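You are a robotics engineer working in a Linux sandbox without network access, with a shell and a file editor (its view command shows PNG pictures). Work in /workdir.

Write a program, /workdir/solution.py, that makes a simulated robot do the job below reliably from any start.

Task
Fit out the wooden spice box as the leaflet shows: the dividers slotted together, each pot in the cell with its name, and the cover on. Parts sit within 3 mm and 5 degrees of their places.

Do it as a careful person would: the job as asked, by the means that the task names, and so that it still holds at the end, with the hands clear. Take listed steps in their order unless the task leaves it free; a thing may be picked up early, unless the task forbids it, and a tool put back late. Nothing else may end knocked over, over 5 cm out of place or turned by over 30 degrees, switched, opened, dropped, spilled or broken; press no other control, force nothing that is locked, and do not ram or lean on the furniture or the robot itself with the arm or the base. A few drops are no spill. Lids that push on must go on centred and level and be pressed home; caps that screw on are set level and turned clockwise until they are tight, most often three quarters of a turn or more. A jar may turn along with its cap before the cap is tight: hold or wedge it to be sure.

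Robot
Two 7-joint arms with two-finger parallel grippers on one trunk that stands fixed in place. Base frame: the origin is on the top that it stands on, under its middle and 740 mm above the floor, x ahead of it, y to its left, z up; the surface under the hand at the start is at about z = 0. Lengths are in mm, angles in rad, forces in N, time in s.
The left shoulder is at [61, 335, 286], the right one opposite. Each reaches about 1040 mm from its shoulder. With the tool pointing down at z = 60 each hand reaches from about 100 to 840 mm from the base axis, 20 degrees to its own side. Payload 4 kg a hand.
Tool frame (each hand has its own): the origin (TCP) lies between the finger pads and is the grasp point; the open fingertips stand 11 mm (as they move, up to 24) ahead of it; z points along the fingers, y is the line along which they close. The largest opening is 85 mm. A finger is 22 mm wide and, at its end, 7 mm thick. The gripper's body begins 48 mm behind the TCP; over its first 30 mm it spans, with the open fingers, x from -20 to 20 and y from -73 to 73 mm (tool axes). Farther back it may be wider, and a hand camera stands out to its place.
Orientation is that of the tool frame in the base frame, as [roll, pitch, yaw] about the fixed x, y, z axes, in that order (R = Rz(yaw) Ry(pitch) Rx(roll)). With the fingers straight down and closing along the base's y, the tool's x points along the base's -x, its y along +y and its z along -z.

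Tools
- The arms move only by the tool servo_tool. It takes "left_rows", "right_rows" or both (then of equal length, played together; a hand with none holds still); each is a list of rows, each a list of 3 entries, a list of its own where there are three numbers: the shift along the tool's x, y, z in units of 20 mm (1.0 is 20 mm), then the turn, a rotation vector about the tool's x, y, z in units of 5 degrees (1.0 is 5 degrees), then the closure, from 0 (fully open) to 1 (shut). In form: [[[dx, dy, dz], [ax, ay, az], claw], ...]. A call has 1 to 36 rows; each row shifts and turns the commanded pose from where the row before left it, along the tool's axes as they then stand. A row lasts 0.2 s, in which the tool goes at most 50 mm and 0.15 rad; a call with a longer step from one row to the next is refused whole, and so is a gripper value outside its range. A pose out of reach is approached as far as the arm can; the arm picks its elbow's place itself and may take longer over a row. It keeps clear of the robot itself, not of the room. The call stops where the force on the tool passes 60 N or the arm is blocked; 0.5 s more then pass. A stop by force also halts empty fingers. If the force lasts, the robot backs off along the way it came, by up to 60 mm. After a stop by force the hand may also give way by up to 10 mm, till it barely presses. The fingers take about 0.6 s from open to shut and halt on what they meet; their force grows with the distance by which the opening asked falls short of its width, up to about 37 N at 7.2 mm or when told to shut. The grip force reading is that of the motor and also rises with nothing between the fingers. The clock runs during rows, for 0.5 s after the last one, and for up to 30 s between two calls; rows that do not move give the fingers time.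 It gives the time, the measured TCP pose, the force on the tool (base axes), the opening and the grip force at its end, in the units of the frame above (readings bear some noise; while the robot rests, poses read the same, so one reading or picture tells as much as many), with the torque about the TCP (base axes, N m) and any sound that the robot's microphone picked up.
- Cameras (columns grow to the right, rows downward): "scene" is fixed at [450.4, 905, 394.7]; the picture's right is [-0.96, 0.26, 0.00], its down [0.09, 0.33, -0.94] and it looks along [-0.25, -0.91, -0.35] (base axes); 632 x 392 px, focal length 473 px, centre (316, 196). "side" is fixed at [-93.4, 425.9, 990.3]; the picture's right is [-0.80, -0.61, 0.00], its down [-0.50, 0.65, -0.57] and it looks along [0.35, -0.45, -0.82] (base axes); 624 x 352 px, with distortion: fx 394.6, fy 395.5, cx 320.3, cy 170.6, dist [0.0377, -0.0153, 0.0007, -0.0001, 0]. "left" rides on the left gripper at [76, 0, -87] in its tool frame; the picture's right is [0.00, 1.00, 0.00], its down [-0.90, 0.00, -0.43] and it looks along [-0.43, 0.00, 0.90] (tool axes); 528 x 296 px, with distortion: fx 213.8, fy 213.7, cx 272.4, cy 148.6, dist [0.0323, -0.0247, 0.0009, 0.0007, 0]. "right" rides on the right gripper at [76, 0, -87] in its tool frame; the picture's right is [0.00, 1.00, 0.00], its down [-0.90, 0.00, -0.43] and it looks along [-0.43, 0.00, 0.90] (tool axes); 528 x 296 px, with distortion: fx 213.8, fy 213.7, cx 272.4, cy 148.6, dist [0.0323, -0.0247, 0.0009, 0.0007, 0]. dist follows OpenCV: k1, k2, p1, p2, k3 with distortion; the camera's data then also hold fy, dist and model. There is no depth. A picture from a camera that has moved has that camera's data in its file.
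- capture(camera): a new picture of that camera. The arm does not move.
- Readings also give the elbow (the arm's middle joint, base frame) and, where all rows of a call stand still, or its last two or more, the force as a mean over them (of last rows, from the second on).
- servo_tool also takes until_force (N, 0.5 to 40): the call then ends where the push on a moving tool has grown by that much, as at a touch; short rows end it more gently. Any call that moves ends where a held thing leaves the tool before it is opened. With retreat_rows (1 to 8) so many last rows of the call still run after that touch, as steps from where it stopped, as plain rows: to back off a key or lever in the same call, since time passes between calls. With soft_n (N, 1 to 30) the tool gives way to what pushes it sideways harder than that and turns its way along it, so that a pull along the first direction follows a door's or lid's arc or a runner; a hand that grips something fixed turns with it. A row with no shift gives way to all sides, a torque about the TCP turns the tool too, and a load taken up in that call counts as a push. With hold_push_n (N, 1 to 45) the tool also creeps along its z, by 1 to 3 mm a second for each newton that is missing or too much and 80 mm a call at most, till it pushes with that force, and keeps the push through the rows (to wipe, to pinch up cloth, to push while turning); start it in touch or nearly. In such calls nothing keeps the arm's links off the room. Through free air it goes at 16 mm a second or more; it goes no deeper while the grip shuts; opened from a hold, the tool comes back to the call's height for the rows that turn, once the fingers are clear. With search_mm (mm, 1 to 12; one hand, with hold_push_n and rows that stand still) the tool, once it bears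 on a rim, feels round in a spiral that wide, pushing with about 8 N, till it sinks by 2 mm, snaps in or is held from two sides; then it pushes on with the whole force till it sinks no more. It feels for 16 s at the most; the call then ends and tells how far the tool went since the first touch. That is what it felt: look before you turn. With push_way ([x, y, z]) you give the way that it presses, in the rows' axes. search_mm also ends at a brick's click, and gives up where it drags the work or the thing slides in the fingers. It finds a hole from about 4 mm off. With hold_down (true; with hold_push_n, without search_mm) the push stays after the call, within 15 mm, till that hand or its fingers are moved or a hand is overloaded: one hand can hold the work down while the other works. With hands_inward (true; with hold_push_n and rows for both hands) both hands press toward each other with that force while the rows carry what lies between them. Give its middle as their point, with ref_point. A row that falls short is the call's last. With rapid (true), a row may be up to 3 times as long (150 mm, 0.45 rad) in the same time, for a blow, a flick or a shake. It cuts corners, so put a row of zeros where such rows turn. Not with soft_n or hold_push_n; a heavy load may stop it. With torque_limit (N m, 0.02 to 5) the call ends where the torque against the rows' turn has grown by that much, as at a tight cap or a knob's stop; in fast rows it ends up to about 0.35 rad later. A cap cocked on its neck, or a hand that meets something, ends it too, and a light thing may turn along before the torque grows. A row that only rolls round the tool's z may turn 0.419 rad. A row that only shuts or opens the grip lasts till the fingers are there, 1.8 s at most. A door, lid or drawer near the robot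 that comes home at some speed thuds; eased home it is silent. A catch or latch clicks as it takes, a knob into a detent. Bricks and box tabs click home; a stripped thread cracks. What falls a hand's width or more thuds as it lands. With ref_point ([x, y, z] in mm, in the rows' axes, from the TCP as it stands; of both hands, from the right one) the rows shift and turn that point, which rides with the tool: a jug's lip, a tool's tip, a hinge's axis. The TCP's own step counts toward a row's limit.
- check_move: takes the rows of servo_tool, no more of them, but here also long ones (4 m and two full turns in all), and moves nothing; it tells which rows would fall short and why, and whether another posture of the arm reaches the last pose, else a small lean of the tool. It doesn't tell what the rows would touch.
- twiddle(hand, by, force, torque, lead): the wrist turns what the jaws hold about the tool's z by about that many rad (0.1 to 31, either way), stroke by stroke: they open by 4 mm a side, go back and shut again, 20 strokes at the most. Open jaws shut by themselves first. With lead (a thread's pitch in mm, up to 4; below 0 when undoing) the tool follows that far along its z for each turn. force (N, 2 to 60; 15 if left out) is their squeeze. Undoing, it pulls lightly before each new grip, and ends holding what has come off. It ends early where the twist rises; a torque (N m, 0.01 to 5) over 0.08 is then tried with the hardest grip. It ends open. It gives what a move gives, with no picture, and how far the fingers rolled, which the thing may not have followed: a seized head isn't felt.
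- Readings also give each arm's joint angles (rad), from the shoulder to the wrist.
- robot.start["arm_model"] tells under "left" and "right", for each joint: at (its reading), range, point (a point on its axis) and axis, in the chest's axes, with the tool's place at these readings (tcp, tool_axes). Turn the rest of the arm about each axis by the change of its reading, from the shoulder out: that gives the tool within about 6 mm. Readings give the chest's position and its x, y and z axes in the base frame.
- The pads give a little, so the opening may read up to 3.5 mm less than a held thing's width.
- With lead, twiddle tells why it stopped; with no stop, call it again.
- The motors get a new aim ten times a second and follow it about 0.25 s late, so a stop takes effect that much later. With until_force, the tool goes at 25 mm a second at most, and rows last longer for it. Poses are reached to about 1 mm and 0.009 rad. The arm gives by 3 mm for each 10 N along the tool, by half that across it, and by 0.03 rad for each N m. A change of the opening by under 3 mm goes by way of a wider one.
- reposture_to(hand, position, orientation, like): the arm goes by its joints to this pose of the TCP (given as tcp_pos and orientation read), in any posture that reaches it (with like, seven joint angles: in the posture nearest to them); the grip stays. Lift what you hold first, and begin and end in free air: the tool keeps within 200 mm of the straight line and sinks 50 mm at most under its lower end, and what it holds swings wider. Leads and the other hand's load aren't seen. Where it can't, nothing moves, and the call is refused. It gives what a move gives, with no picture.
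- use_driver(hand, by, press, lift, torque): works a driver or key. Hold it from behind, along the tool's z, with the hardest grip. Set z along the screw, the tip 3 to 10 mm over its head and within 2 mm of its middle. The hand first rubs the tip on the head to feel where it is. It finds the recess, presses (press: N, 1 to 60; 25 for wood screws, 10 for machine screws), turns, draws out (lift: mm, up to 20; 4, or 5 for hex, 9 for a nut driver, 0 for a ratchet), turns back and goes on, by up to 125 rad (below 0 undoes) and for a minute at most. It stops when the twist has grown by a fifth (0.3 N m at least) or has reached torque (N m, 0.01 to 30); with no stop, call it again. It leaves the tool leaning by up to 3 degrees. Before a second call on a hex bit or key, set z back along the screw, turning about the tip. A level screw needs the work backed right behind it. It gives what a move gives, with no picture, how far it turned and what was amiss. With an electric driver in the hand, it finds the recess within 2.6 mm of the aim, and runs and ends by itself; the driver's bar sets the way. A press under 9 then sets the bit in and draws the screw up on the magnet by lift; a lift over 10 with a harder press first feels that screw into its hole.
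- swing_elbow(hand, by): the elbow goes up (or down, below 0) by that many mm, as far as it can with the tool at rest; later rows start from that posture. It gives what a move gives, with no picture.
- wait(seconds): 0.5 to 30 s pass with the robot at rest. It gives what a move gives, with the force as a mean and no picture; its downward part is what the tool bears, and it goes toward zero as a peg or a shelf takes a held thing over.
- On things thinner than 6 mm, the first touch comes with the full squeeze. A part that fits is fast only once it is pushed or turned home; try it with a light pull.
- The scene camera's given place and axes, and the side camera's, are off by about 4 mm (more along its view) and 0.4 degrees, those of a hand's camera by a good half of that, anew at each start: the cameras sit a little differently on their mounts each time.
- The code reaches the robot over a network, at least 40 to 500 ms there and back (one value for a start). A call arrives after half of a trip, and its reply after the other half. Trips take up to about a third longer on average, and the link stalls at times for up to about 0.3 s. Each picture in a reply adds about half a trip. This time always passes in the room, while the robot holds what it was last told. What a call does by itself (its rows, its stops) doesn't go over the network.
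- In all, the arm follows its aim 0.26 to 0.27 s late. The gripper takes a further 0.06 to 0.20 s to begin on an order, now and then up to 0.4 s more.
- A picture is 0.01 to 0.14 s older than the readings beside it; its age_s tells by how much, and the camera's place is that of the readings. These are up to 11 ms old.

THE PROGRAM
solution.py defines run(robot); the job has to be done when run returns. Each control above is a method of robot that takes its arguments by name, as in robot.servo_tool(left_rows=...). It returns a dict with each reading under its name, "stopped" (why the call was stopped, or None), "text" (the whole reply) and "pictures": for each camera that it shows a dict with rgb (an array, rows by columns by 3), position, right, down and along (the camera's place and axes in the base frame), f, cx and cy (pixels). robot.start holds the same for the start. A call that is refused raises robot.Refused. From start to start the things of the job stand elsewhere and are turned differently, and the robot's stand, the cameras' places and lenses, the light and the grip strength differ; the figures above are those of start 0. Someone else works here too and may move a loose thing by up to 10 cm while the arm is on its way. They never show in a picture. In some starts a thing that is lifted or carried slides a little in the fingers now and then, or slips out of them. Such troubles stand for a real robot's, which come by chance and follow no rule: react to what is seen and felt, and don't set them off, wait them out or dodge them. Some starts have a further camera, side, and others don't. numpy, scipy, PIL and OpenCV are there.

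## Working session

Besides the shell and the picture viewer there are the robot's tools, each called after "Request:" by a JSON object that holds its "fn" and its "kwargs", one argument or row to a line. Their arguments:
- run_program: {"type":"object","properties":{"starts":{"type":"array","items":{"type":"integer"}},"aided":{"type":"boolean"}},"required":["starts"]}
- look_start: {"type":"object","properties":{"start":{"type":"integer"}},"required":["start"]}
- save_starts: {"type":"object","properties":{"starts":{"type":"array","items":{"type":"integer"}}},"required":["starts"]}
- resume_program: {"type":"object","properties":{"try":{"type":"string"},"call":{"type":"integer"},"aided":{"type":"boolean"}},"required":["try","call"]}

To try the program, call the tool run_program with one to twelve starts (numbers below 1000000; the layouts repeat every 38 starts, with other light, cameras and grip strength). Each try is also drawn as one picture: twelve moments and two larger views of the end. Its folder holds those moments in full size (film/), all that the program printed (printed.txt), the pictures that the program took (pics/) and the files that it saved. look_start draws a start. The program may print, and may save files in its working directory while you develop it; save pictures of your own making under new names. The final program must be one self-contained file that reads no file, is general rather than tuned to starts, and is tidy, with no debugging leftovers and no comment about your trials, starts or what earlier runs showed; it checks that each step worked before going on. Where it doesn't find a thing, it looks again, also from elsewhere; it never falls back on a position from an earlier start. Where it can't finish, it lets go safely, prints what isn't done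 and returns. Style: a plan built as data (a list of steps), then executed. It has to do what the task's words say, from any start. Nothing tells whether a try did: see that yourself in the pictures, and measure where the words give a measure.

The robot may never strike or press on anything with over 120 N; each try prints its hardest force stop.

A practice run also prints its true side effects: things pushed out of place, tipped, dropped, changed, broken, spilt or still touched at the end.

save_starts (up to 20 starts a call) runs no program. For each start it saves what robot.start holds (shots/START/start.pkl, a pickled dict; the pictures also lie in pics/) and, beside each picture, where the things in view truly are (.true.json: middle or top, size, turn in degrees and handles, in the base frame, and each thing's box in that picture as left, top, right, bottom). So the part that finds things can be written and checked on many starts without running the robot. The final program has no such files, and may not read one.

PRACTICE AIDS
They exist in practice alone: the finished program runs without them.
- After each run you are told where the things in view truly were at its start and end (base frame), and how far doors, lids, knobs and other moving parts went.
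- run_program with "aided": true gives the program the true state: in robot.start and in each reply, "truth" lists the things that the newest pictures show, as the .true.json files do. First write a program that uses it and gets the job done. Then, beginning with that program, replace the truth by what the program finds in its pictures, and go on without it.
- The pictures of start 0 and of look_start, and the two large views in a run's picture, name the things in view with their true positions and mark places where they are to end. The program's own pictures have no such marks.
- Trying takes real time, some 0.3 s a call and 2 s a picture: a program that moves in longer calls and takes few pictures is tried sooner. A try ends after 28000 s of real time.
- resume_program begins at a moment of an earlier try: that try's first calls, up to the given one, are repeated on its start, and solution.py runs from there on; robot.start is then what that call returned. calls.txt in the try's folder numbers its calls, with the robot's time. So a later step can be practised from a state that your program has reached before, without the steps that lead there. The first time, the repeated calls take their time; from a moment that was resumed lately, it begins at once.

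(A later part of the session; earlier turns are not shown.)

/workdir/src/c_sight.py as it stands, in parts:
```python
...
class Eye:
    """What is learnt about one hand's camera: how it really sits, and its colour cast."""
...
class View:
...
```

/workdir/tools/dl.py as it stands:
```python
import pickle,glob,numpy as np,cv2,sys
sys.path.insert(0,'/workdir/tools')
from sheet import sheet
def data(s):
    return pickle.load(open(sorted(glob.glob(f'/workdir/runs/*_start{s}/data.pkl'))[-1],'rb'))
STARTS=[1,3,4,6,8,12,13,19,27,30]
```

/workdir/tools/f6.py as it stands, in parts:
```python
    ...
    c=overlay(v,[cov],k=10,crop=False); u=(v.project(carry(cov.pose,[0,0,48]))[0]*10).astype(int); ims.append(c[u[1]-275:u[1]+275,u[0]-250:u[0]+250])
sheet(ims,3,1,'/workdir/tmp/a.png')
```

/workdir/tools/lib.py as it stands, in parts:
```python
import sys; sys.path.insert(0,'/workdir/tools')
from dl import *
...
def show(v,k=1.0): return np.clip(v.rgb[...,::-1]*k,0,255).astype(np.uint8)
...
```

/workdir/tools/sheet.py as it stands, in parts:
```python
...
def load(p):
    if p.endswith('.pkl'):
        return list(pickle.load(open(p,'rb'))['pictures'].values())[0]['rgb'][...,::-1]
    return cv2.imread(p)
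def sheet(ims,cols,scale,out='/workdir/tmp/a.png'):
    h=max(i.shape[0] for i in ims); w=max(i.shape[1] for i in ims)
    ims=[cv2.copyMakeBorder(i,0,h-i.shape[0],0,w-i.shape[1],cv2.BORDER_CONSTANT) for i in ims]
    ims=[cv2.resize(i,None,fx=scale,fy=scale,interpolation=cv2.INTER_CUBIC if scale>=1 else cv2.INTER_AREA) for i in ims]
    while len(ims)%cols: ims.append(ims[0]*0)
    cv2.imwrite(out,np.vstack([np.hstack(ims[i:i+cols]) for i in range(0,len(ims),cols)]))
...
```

```bash
cd /workdir; for s in 2 7; do grep -v hover runs/010_start$s/printed.txt | head -8;  grep -B1 TRY runs/010_start$s/printed.txt | grep -v '^--' | sed 's/.*grip/   grip/' ; done; grep hover runs/010_start2/printed.txt | head -8
python3 - <<'E'
import sys; sys.path.insert(0,'/workdir/tools')
from lib import *
ims=[]
for s in (2,7):
    d=pickle.load(open(f'/workdir/runs/010_start{s}/ins.pkl','rb'))['log']; e=Eye()
    tags=[l['tag'] for l in d]
    idx=[tags.index('grasp'),tags.index('held'),tags.index('hover'),tags.index('endlong'),tags.index('endshort')-1,tags.index('endshort')]
    for i in idx:
        l=d[i]; v=View(l['pic'],e,l['pose'],l['gap']); im=show(v,1.2); c=cv2.Canny(v.free*255,50,100)>0; im[c]=(0,0,255); ims.append(im)
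sheet(ims,3,1.2,'/workdir/tmp/a.png')
E
```

```text
cal 0.8796033994334278 [-0.29  1.74  4.81] [-0.14  0.14  0.03]
div 0.9615384615384616 [420.95 348.12  37.6   -0.    -0.   -89.08]
div 0.9292929292929293 [420.63 348.15  37.6   -0.    -0.   -89.14]
div 0.9368421052631579 [420.87 348.25  37.6   -0.    -0.   -89.08] hold err [-0.42 -0.75  0.52 -0.37  0.09 -0.13]
gap 4.0 [1.2 0.1 0.4] 35.2
held 0.9 [14.16 -0.22  7.21  0.37 -0.09 -0.06] [14.4   0.73  7.21  0.37 -0.09  0.13]
TRY long 0 0 0 bottom 8.2 False then 8.1 F [-0.9  0.6  2.4] T [-0.01 -0.17 -0.  ]
TRY long 0 0.7 0 bottom 8.2 True then 8.2 F [-0.2  0.9  2.4] T [-0.05 -0.09  0.02]
   grip [14.26 -0.14  7.21  0.36 -0.09 -0.07] box [ 334.91 -129.53  -89.94] err [ 0.25  0.08 33.12 -0.04  0.05  0.01]
TRY long 0 0 0 bottom 8.2 False then 8.1 F [-0.9  0.6  2.4] T [-0.01 -0.17 -0.  ]
   grip [14.19  0.01  7.21  0.37 -0.09 -0.06] box [ 334.48 -129.    -89.93] err [ 0.19  1.08 32.16 -0.01  0.05 -0.02]
TRY long 0 0.7 0 bottom 8.2 True then 8.2 F [-0.2  0.9  2.4] T [-0.05 -0.09  0.02]
   grip [14.19  0.15  7.21  0.36 -0.09 -0.06] box [ 333.36 -128.59  -89.87] err [-0.35 -1.96 32.09  0.01 -0.23 -0.03]
TRY long 0 -1.2 0 bottom 31.1 True then 31.1 F [-1.39  2.4   0.9 ] T [0.08 0.04 0.04]
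   grip [14.17  0.21  7.21  0.36 -0.09 -0.05] box [ 333.07 -128.61  -89.94] err [ 0.7  -0.03 31.63  0.01 -0.23 -0.01]
TRY long 0.8 0 0 bottom 7.8 True then 7.8 F [1.  2.1 1.2] T [-0.02 -0.05 -0.03]
   grip [14.19  0.27  7.21  0.37 -0.09 -0.06] box [ 333.25 -127.85  -89.88] err [-1.02 -0.21 32.1   0.01 -0.2  -0.07]
TRY long -1.3 0 0 bottom 26.8 True then 25.9 F [-0.6  1.3  1. ] T [0.03 0.02 0.04]
   grip [14.18  0.26  7.21  0.36 -0.09 -0.05] box [ 333.23 -128.09  -89.87] err [-0.4  -0.2  31.99  0.01 -0.19  0.43]
TRY long 0 0 0.6 bottom 8.0 False then 8.0 F [0.2 0.6 4.5] T [ 0.02 -0.06 -0.07]
   grip [14.16  0.26  7.21  0.37 -0.09 -0.05] box [ 333.16 -128.26  -89.76] err [-0.34  0.4  32.41  0.02 -0.22 -0.18]
TRY long 0 0 0 bottom 8.1 True then 8.1 F [0.01 1.5  2.7 ] T [ 0.03 -0.07 -0.01]
   grip [-16.68   0.34   7.34   0.23  -0.16  -0.1 ] box [ 333.14 -128.46  -89.66] err [-0.    0.22 32.36 -0.24  0.02 -0.21]
TRY short 0 0 0 bottom 34.4 True then 34.3 F [ 3.   -0.71  1.8 ] T [-0.04 -0.01  0.03]
   grip [-16.67   0.33   7.34   0.23  -0.16  -0.11] box [ 333.11 -128.53  -89.65] err [ 0.05  0.36 31.87 -0.22  0.01 -0.22]
TRY short 0 0.7 0 bottom 34.7 True then 34.8 F [ 2.9  -0.31  0.5 ] T [-0.01 -0.12 -0.01]
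   grip [-16.73   0.37   7.34   0.24  -0.16  -0.17] box [ 333.21 -128.72  -89.62] err [-0.22 -1.11 32.06 -0.23  0.02 -0.18]
TRY short 0 -1.2 0 bottom 34.7 True then 34.9 F [ 2.5  -0.51  1.2 ] T [ 0.02 -0.08  0.02]
   grip [-16.79   0.33   7.34   0.23  -0.16  -0.1 ] box [ 333.23 -128.75  -89.65] err [ 0.82 -0.06 32.58 -0.21  0.02 -0.23]
TRY short 0.8 0 0 bottom 31.5 True then 31.0 F [ 0.5 -0.3  1.2] T [-0.06  0.02  0.03]
   grip [-16.7    0.31   7.34   0.24  -0.16  -0.15] box [ 333.15 -128.67  -89.63] err [-0.96 -0.38 32.3  -0.22  0.01 -0.21]
TRY short -1.3 0 0 bottom 36.2 True then 36.1 F [1.7  1.09 1.5 ] T [-0.02  0.06  0.01]
   grip [-16.73   0.3    7.34   0.24  -0.16  -0.17] box [ 333.37 -128.51  -89.69] err [ 0.73 -0.8  33.11 -0.26  0.    0.87]
TRY short 0 0 0.6 bottom 34.8 True then 35.1 F [ 2.  -1.7  3.2] T [-0.05  0.03  0.02]
   grip [-16.74   0.25   7.34   0.23  -0.16  -0.13] box [ 333.38 -128.65  -89.64] err [-0.   -0.14 32.56  0.24  0.04 -0.21]
TRY short 0 0 0 bottom 32.1 True then 31.3 F [-0.  -1.1  1.6] T [-0.05  0.02  0.04]
cal 0.8744545149378986 [ 1.38 -2.64 -1.  ] [-0.17  0.07 -0.19]
div 1.0 [414.24 350.83  37.6   -0.    -0.   -89.95]
div 0.9805825242718447 [414.24 349.4   37.6   -0.    -0.   -89.92]
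div 0.9183673469387755 [414.37 349.31  37.6   -0.    -0.   -89.95] hold err [ 0.37  0.   -0.2  -0.33 -0.09 -0.08]
gap 4.1 [-0.4 -0.9  0.1] 21.7
held 0.9090909090909091 [13.24 -0.15  7.89  0.33  0.09 -0.03] [13.65 -0.03  7.88  0.33  0.09  0.08]
TRY long 0 0 0 bottom 40.9 True then 40.6 F [0.22 0.67 0.8 ] T [ 0.09  0.21 -0.01]
TRY long 0 0.7 0 bottom 37.3 True then 38.1 F [2.69 1.11 1.  ] T [-0.04  0.05 -0.03]
   grip [13.31 -0.04  7.9   0.34  0.09 -0.14] box [ 385.76 -130.65  153.51] err [ 0.16  0.38 32.36 -0.1  -0.23  0.07]
TRY long 0 0 0 bottom 40.9 True then 40.6 F [0.22 0.67 0.8 ] T [ 0.09  0.21 -0.01]
   grip [13.02 -0.12  7.89  0.34  0.09 -0.11] box [ 386.62 -131.36  153.55] err [ 0.21  1.12 32.09 -0.03  0.04 -0.1 ]
TRY long 0 0.7 0 bottom 37.3 True then 38.1 F [2.69 1.11 1.  ] T [-0.04  0.05 -0.03]
   grip [13.08 -0.14  7.89  0.34  0.09 -0.11] box [ 386.66 -131.37  153.55] err [ 0.02 -1.49 32.86  0.34  0.07 -0.08]
TRY long 0 -1.2 0 bottom 39.0 True then 38.5 F [ 2.86 -0.14  2.3 ] T [-0.03  0.13  0.01]
   grip [14.57 -0.14  7.89  0.33  0.09 -0.09] box [ 387.03 -131.32  153.53] err [ 0.59  0.14 32.85 -0.01 -0.2  -0.1 ]
TRY long 0.8 0 0 bottom 10.3 True then 10.4 F [-0.99 -0.71  0.9 ] T [-0.01  0.02  0.04]
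   grip [14.53 -0.13  7.89  0.33  0.09 -0.12] box [ 386.86 -131.18  153.5 ] err [-1.63  0.16 32.26 -0.05 -0.21 -0.05]
TRY long -1.3 0 0 bottom 38.7 True then 38.9 F [ 0.98 -0.18  1.2 ] T [ 0.02 -0.    0.  ]
   grip [14.51 -0.15  7.89  0.33  0.09 -0.12] box [ 386.71 -131.48  153.51] err [-0.14  0.5  32.84 -0.02 -0.19  0.45]
TRY long 0 0 0.6 bottom 10.3 True then 10.3 F [ 2.23 -1.79  3.6 ] T [-0.05  0.05 -0.07]
   grip [14.43 -0.14  7.89  0.34  0.09 -0.09] box [ 386.49 -132.09  153.7 ] err [-0.16  0.18 31.44 -0.04 -0.2   0.2 ]
TRY long 0 0 0 bottom 10.3 True then 10.2 F [-0.68 -2.68  2.  ] T [-0.06 -0.02 -0.04]
   grip [-16.48  -0.21   6.9   -0.3   -0.11   0.  ] box [ 385.87 -131.94  153.73] err [ 0.68  0.14 32.61 -0.12  0.39  0.17]
TRY short 0 0 0 bottom 32.3 True then 32.6 F [-0.67 -1.34  1.2 ] T [-0.03 -0.01 -0.03]
   grip [-16.42  -0.12   6.9   -0.3   -0.11   0.01] box [ 386.22 -131.72  153.78] err [ 0.23  0.85 32.81 -0.09 -0.3   0.14]
TRY short 0 0.7 0 bottom 38.8 True then 38.6 F [-1.12 -1.11  1.9 ] T [-0.02 -0.13 -0.1 ]
   grip [-16.41  -0.09   6.89  -0.3   -0.11   0.01] box [ 386.15 -131.34  153.83] err [ 0.4  -1.7  32.45  0.21  0.11 -0.04]
TRY short 0 -1.2 0 bottom 31.3 True then 31.3 F [-2.19 -0.53  1.7 ] T [-0.01 -0.07 -0.09]
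   grip [-16.4   -0.     6.9   -0.3   -0.11   0.09] box [ 386.19 -130.61  153.61] err [ 0.46  0.31 31.71 -0.29  0.01 -0.14]
TRY short 0.8 0 0 bottom 39.5 True then 39.5 F [ 3.89  1.83 -0.4 ] T [-0.02 -0.04 -0.01]
   grip [-16.33   0.07   6.89  -0.3   -0.11   0.05] box [ 386.51 -130.6   153.63] err [-3.84  1.07 32.67  0.21  0.34  0.26]
TRY short -1.3 0 0 bottom 36.7 True then 36.7 F [-1.92 -0.85  0.6 ] T [-0.02  0.04 -0.03]
   grip [-16.44   0.06   6.89  -0.3   -0.11   0.09] box [ 386.66 -130.22  153.49] err [ 0.29  0.2  33.24  0.13  0.24  0.78]
TRY short 0 0 0.6 bottom 34.3 True then 34.1 F [0.04 0.13 1.2 ] T [0.01 0.04 0.06]
   grip [-16.37   0.06   6.9   -0.3   -0.11   0.11] box [ 386.66 -130.27  153.47] err [ 0.16  0.41 31.87  0.03 -0.09 -0.19]
TRY short 0 0 0 bottom 33.3 True then 33.3 F [-2.41 -1.88  2.3 ] T [-0.02  0.07  0.07]
    hover q 0.97 0.83 grip [14.26 -0.14  7.21  0.36 -0.09 -0.07] box [ 334.91 -129.53  -89.94] err [ 0.25  0.08 33.12 -0.04  0.05  0.01]
    hover q 0.97 0.85 grip [14.17 -0.    7.21  0.37 -0.09 -0.07] box [ 334.25 -128.85  -89.92] err [-0.62 -0.02 32.43 -0.01  0.09  0.  ]
    hover q 0.97 0.85 grip [14.19  0.01  7.21  0.37 -0.09 -0.06] box [ 334.48 -129.    -89.93] err [ 0.19  1.08 32.16 -0.01  0.05 -0.02]
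    hover q 1.00 0.85 grip [14.18  0.08  7.21  0.36 -0.09 -0.06] box [ 333.31 -128.69  -89.87] err [ 0.14  0.36 30.67 -0.01 -0.22 -0.04]
    hover q 0.97 0.86 grip [14.16  0.11  7.21  0.37 -0.09 -0.07] box [ 333.33 -128.73  -89.89] err [-0.4  -1.7  32.46 -0.   -0.21 -0.01]
    hover q 0.97 0.86 grip [14.2   0.14  7.21  0.37 -0.09 -0.08] box [ 333.16 -128.63  -89.87] err [ 0.35 -0.59 32.37 -0.01 -0.22 -0.02]
    hover q 0.97 0.84 grip [14.19  0.15  7.21  0.36 -0.09 -0.06] box [ 333.36 -128.59  -89.87] err [-0.35 -1.96 32.09  0.01 -0.23 -0.03]
    hover q 0.97 0.86 grip [14.17  0.13  7.21  0.36 -0.09 -0.04] box [ 333.68 -128.51  -89.92] err [-0.12 -1.9  32.    0.01 -0.23 -0.02]
```

View /workdir/tmp/a.png

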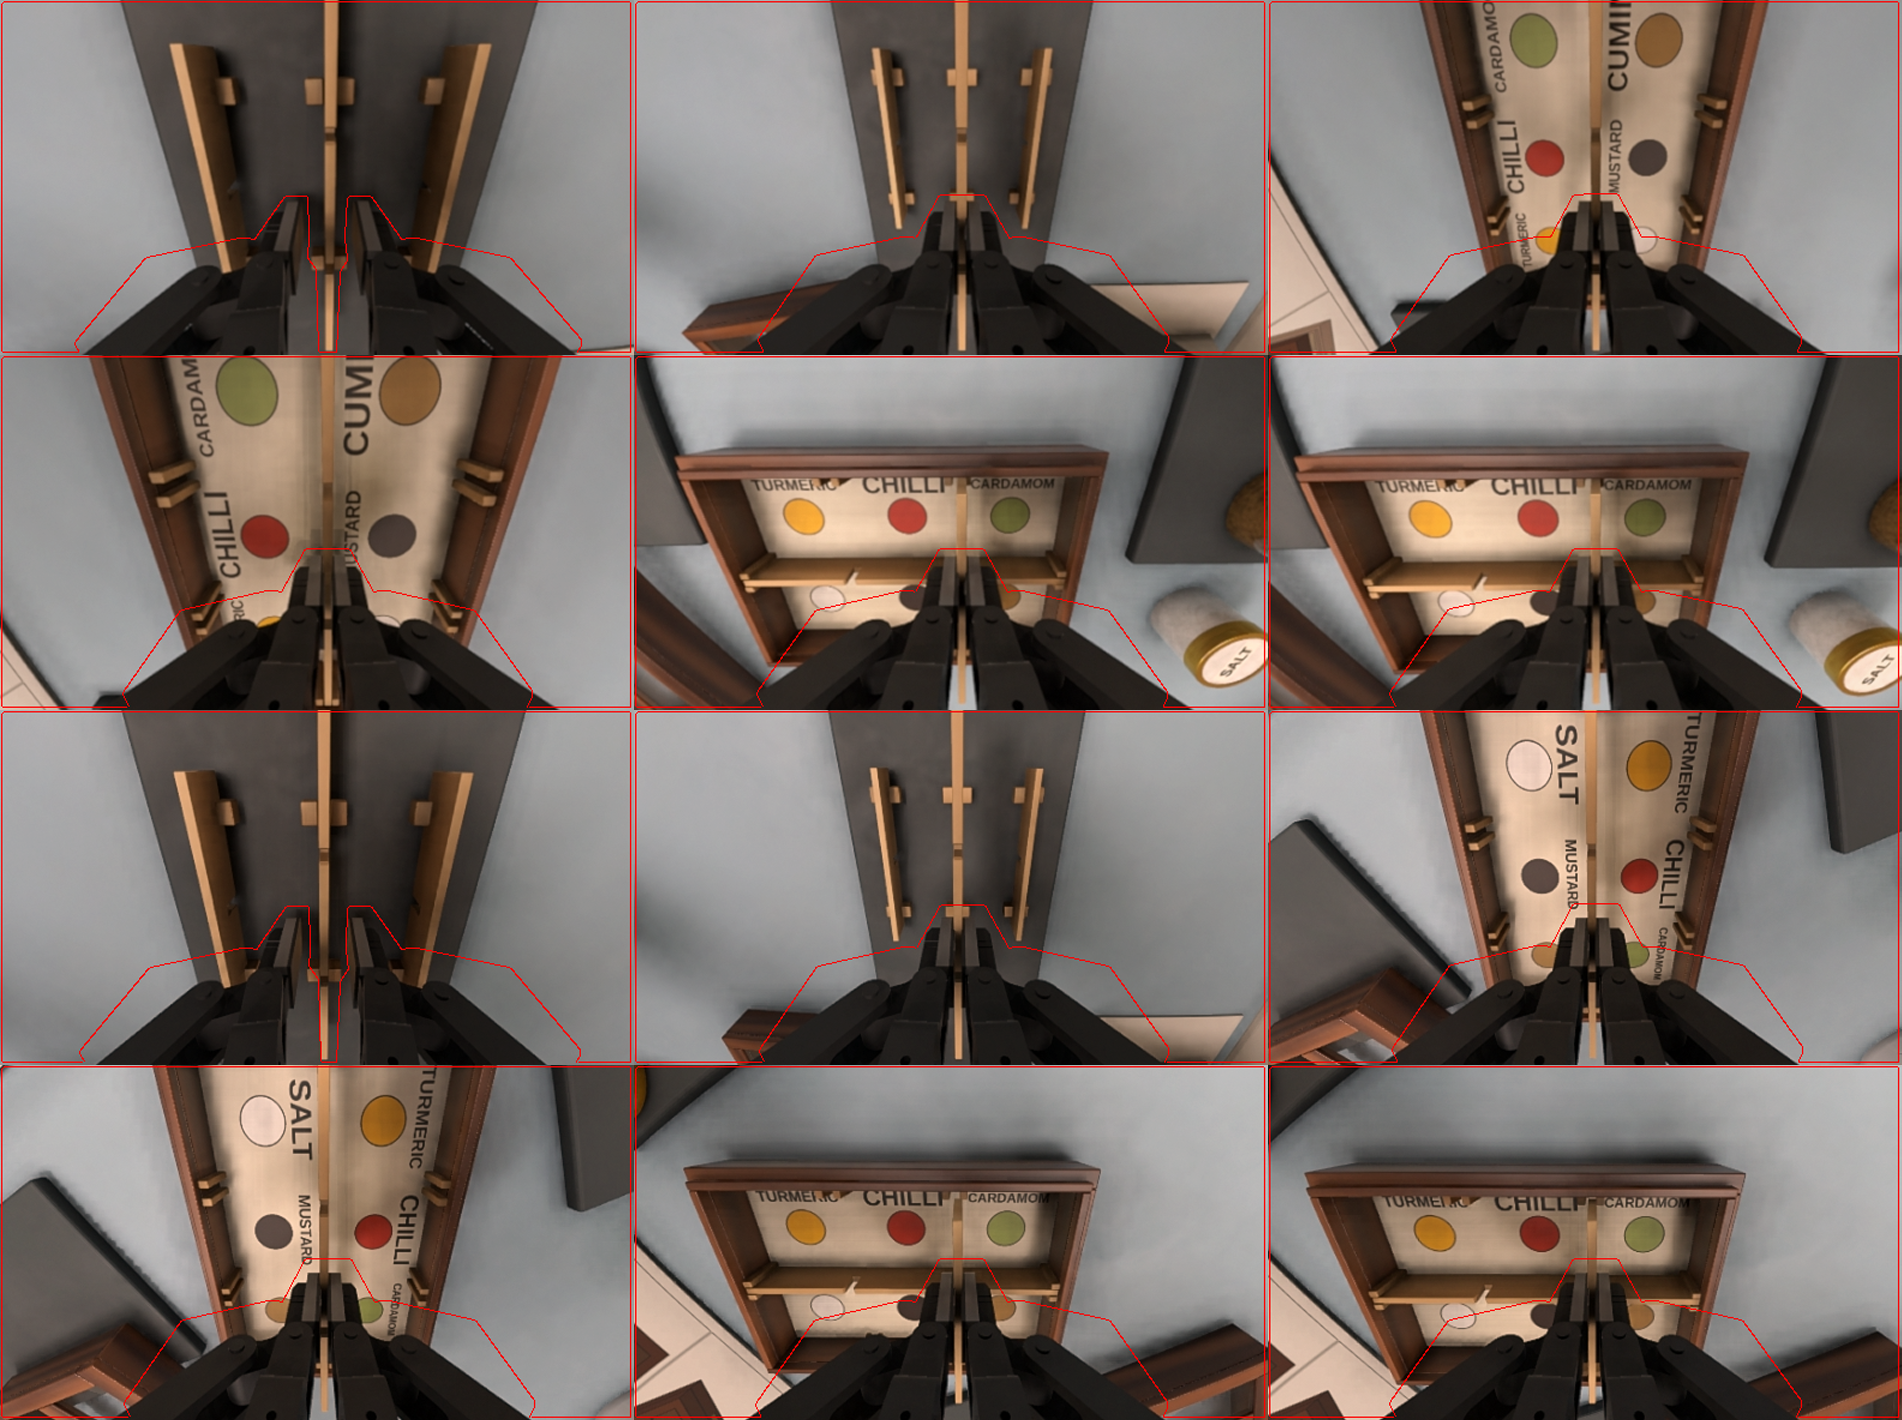

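```bash
cd /workdir && cat build.sh && cat src/a_head.py src/b_shapes.py
```

```text
#!/bin/bash
cd /workdir; cat src/[a-z]_*.py ${1:+src/dev_$1.py} > solution.py; python3 -c "import ast;ast.parse(open('solution.py').read())"; wc -l solution.py
"""Fit out the spice box: slot the dividers in, set the six pots in their cells, put the cover on.

Everything is found with the hand cameras. Poses are 4 x 4 matrices in the base frame, lengths
are in mm and angles in rad. The job is the list PLAN at the end of this file.
"""
import itertools

import cv2
import numpy as np
from scipy.ndimage import gaussian_filter1d, maximum_filter
from scipy.spatial.transform import Rotation

# ---------------------------------------------------------------------------------------------
# The parts. The frames of the box, the cover and the pots lie in the middle of their undersides,
# that of a divider in the middle of its top edge; x runs along the long side or the lettering.
# ---------------------------------------------------------------------------------------------
BOX_OUTER, BOX_LIP, BOX_INNER = (103.8, 71.8), (98.25, 66.25), (94.1, 62.1)     # half sizes
FLOOR_Z, SHOULDER_Z, GUIDE_Z, LIP_Z = 8.5, 30.7, 33.7, 37.7
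DOT_RADIUS, DOT_OFFSET = 12.2, -0.95
DIVIDER_HEIGHT, DIVIDER_THICKNESS, NOTCH, CROSSING = 25.6, 4.0, 5.8, 32.0
DIVIDER_HALF = {"long": 93.2, "short": 61.2}
RACK_PITCH, BOARD_Z = 48.0, 12.0
POT_RADIUS, JAR_RADIUS, WINDOW_RADIUS = 24.5, 23.8, 20.9
POT_HEIGHT, LID_HEIGHT = 47.5, 11.3
COVER_TOP, COVER_WINDOW, COVER_INNER = (103.4, 71.4), (88.3, 56.4), (99.5, 67.2)
COVER_BAR, COVER_HEIGHT = 8.85, 34.0
KNOB_RADIUS, KNOB_FOOT, KNOB_TOP = 10.8, 45.0, 57.2
LEAFLET_HALF, LEAFLET_FOOT, LEAFLET_LEAN, LEAFLET_HEIGHT = 210.0, 193.0, 153.0, 265.0
CELLS = {"turmeric": (-64.0, 32.0), "chilli": (0.0, 32.0), "cardamom": (64.0, 32.0),
         "salt": (-64.0, -32.0), "mustard": (0.0, -32.0), "cumin": (64.0, -32.0)}


class Trouble(Exception):
    """A step did not go as planned."""


# ---------------------------------------------------------------------------------------------
# Geometry
# ---------------------------------------------------------------------------------------------
DEG = np.pi / 180
DOWN = np.diag([-1.0, 1.0, -1.0, 1.0])


def shift(x=0.0, y=0.0, z=0.0):
    pose = np.eye(4)
    pose[:3, 3] = x, y, z
    return pose


def turn(x=0.0, y=0.0, z=0.0):
    pose = np.eye(4)
    pose[:3, :3] = cv2.Rodrigues(np.array([x, y, z], float))[0]
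    return pose


def twist(six):
    """The pose of a shift and a rotation vector."""
    return shift(*six[:3]) @ turn(*six[3:])


def untwist(pose):
    return np.r_[pose[:3, 3], Rotation.from_matrix(pose[:3, :3]).as_rotvec()]


def inverse(pose):
    return np.linalg.inv(pose)


def carry(pose, points):
    return np.asarray(points, float) @ pose[:3, :3].T + pose[:3, 3]


def unit(vectors):
    return vectors / (np.linalg.norm(vectors, axis=-1, keepdims=True) + 1e-12)


def wrap(angle):
    return (angle + np.pi) % (2 * np.pi) - np.pi


def yaw_of(pose):
    return np.arctan2(pose[1, 0], pose[0, 0])


def tilt_of(pose):
    return np.arccos(np.clip(pose[2, 2], -1, 1))


def flat(x, y, z, yaw):
    return shift(x, y, z) @ turn(z=yaw)


def pointing_down(point, yaw, lean=0.0):
    """A tool pose; a positive lean swings the fingers toward the camera's side."""
    return flat(*point, yaw) @ DOWN @ turn(y=lean)


def yaw_and_swing(tool):
    """Split a tool's orientation into its turn about the vertical and its lean."""
    quat = Rotation.from_matrix(DOWN[:3, :3] @ tool[:3, :3]).as_quat()
    yaw = -2 * np.arctan2(quat[2], quat[3])
    return yaw, untwist(DOWN @ turn(z=-yaw) @ tool)[3:]


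def grid(*axes):
    return np.stack(np.meshgrid(*axes, indexing="ij"), -1).reshape(-1, len(axes))


# ---------------------------------------------------------------------------------------------
# Shapes: what the cameras should see, and what the hands must not hit
# ---------------------------------------------------------------------------------------------
MATERIALS = ["table", "board", "walnut", "beech", "paper", "brass", *CELLS]


def cuboid(material, x, y, z):
    return MATERIALS.index(material), False, np.array([x, y, z], float)


def disc(material, radius, z, x=0.0, y=0.0):
    return MATERIALS.index(material), True, np.array([(x - radius, x + radius), (y - radius, y + radius), z])


def frame(material, outer, inner, z):
    """Four cuboids round a rectangular opening."""
    return ([cuboid(material, (-outer[0], outer[0]), sorted((s * inner[1], s * outer[1])), z) for s in (-1, 1)]
            + [cuboid(material, sorted((s * inner[0], s * outer[0])), (-inner[1], inner[1]), z) for s in (-1, 1)])


class Shape:
    """Cuboids and upright cylinders, square to the shape's own axes."""

    def __init__(self, solids):
        self.material, self.round, spans = map(np.array, zip(*solids))
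        self.middle, self.half = spans.mean(-1), np.ptp(spans, axis=-1) / 2
        self.low, self.high = spans[..., 0].min(0), spans[..., 1].max(0)
        points, tangents = [], []
        for middle, half, is_round in zip(self.middle, self.half, self.round):
            if is_round:
                angles = np.linspace(0, 2 * np.pi, 40, endpoint=False)
                for end in (-1, 1)[int(half[2] < 1):]:
                    points += [middle + half * [np.cos(a), np.sin(a), end] for a in angles]
                    tangents += [[-np.sin(a), np.cos(a), 0] for a in angles]
                continue
            for axis, ends in itertools.product(range(3), grid([-1, 1], [-1, 1])):
                count = max(int(half[axis] / 2), 2)
                shares = (np.arange(count) + 0.5) * 2 / count - 1
                points += [middle + half * np.insert(ends * 1.0, axis, share) for share in shares]
                tangents += [np.eye(3)[axis]] * count
        self.points, self.tangents = np.array(points), np.array(tangents)

    def edges(self, eye):
        """Points and directions of all edges, with the cylinders' outlines as seen from eye."""
        points, tangents = [self.points], [self.tangents]
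        for middle, half in zip(self.middle[self.round], self.half[self.round]):
            out = (eye - middle)[:2]
            count = int(half[2] / 1.5)
            if count and np.hypot(*out) > half[0]:
                sides = np.arctan2(out[1], out[0]) + np.arccos(half[0] / np.hypot(*out)) * np.array([-1, 1])
                angle, share = grid(sides, (np.arange(count) + 0.5) * 2 / count - 1).T
                points.append(middle + half * np.c_[np.cos(angle), np.sin(angle), share])
                tangents.append(np.tile([0.0, 0.0, 1.0], (2 * count, 1)))
        return np.vstack(points), np.vstack(tangents)

    def cast(self, eye, rays):
        """Where rays from eye first meet the shape: distance in ray lengths, material, normal."""
        start = (eye - self.middle)[:, None]
        rays = np.where(np.abs(rays) < 1e-9, 1e-9, rays)
        centre, spread = -start / rays, self.half[:, None] / np.abs(rays)
        across = (rays[:, :2] ** 2).sum(-1)
        nearest = -(start[self.round, :, :2] * rays[:, :2]).sum(-1) / across
        chord = nearest ** 2 - ((start[self.round, :, :2] ** 2).sum(-1) - self.half[self.round, :1] ** 2) / across
        centre[self.round, :, :2] = nearest[..., None]
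        spread[self.round, :, :2] = (np.sign(chord) * np.sqrt(np.abs(chord)))[..., None]
        enter = (centre - spread).max(-1)
        enter[(enter > (centre + spread).min(-1)) | (enter < 0)] = np.inf
        solid, each = enter.argmin(0), np.arange(len(rays))
        normal = -np.eye(3)[(centre - spread)[solid, each].argmax(-1)] * np.sign(rays)
        radial = unit((start[solid, 0] + np.minimum(enter[solid, each], 1e6)[:, None] * rays) * [1, 1, 0])
        curved = self.round[solid] & (normal[:, 2] == 0)
        return enter[solid, each], self.material[solid], np.where(curved[:, None], radial, normal)


def box_shape():
    solids = frame("walnut", BOX_OUTER, BOX_INNER, (0, SHOULDER_Z))
    solids += frame("walnut", BOX_LIP, BOX_INNER, (SHOULDER_Z, LIP_Z))
    long, wide = BOX_INNER
    solids.append(cuboid("paper", (-long, long), (-wide, wide), (0, FLOOR_Z)))
    solids += [disc(name, DOT_RADIUS, (FLOOR_Z, FLOOR_Z + 0.05), x, y + DOT_OFFSET)
               for name, (x, y) in CELLS.items() if name != "salt"]
    for end, side in grid([-1, 1], [-1, 1]):
        beside = np.sort(side * np.array([2.5, 6.5]))
        solids.append(cuboid("beech", sorted((end * (long - 5), end * long)), beside, (FLOOR_Z, GUIDE_Z)))
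        solids += [cuboid("beech", x + beside, sorted((end * (wide - 5), end * wide)), (FLOOR_Z, GUIDE_Z))
                   for x in (-CROSSING, CROSSING)]
    return Shape(solids)


def divider_shape(half, notches, notched):
    """A strip with notches at these x, cut into the span of heights called notched."""
    thick, cuts = (-DIVIDER_THICKNESS / 2, DIVIDER_THICKNESS / 2), [x + s * NOTCH / 2 for x in notches for s in (-1, 1)]
    whole = (-DIVIDER_HEIGHT, notched[0]) if notched[1] == 0 else (notched[1], 0)
    return Shape([cuboid("beech", (-half, half), thick, whole)]
                 + [cuboid("beech", x, thick, notched) for x in np.reshape([-half, *cuts, half], (-1, 2))])


def pot_shape(name):
    return Shape([disc(name, JAR_RADIUS, (0, POT_HEIGHT - LID_HEIGHT)),
                  disc("brass", POT_RADIUS, (POT_HEIGHT - LID_HEIGHT, POT_HEIGHT)),
                  disc(name, WINDOW_RADIUS, (POT_HEIGHT, POT_HEIGHT + 0.1))])


def cover_shape():
    top = (COVER_HEIGHT - 5, COVER_HEIGHT)
    return Shape(frame("walnut", BOX_OUTER, COVER_INNER, (0, top[0]))
                 + frame("walnut", COVER_TOP, COVER_WINDOW, top)
                 + [cuboid("walnut", (-COVER_WINDOW[0], COVER_WINDOW[0]), (-COVER_BAR, COVER_BAR), top),
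                    disc("brass", 7.5, (COVER_HEIGHT, KNOB_FOOT)),
                    disc("brass", KNOB_RADIUS, (KNOB_FOOT, KNOB_TOP))])


SHAPES = {"box": box_shape(), "cover": cover_shape(),
          "long": divider_shape(DIVIDER_HALF["long"], (-CROSSING, CROSSING), (-DIVIDER_HEIGHT / 2, 0)),
          "short": divider_shape(DIVIDER_HALF["short"], (0,), (-DIVIDER_HEIGHT, -DIVIDER_HEIGHT / 2)),
          **{name: pot_shape(name) for name in CELLS}}


class Thing:
    def __init__(self, kind, pose):
        self.kind, self.pose = kind, pose

    @property
    def shape(self):
        return SHAPES[self.kind]


def cast(things, eye, rays):
    """Distance, material, upward share of the normal and thing's number for each ray; -1 is no thing."""
    depth, material = np.full(len(rays), np.inf), np.zeros(len(rays), int)
    upward, owner = np.ones(len(rays)), np.full(len(rays), -1)
    for number, thing in enumerate(things):
        start, ways = carry(inverse(thing.pose), eye), rays @ thing.pose[:3, :3]
        low, high = thing.shape.low, thing.shape.high
        miss = np.linalg.norm(np.cross(unit(ways), (low + high) / 2 - start), axis=-1)
        near = np.flatnonzero(miss < np.linalg.norm(high - low) / 2)
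        if len(near):
            far, stuff, normal = thing.shape.cast(start, ways[near])
            first = far < depth[near]
            near = near[first]
            depth[near], material[near], owner[near] = far[first], stuff[first], number
            upward[near] = normal[first] @ thing.pose[2, :3]
    return depth, material, upward, owner
```

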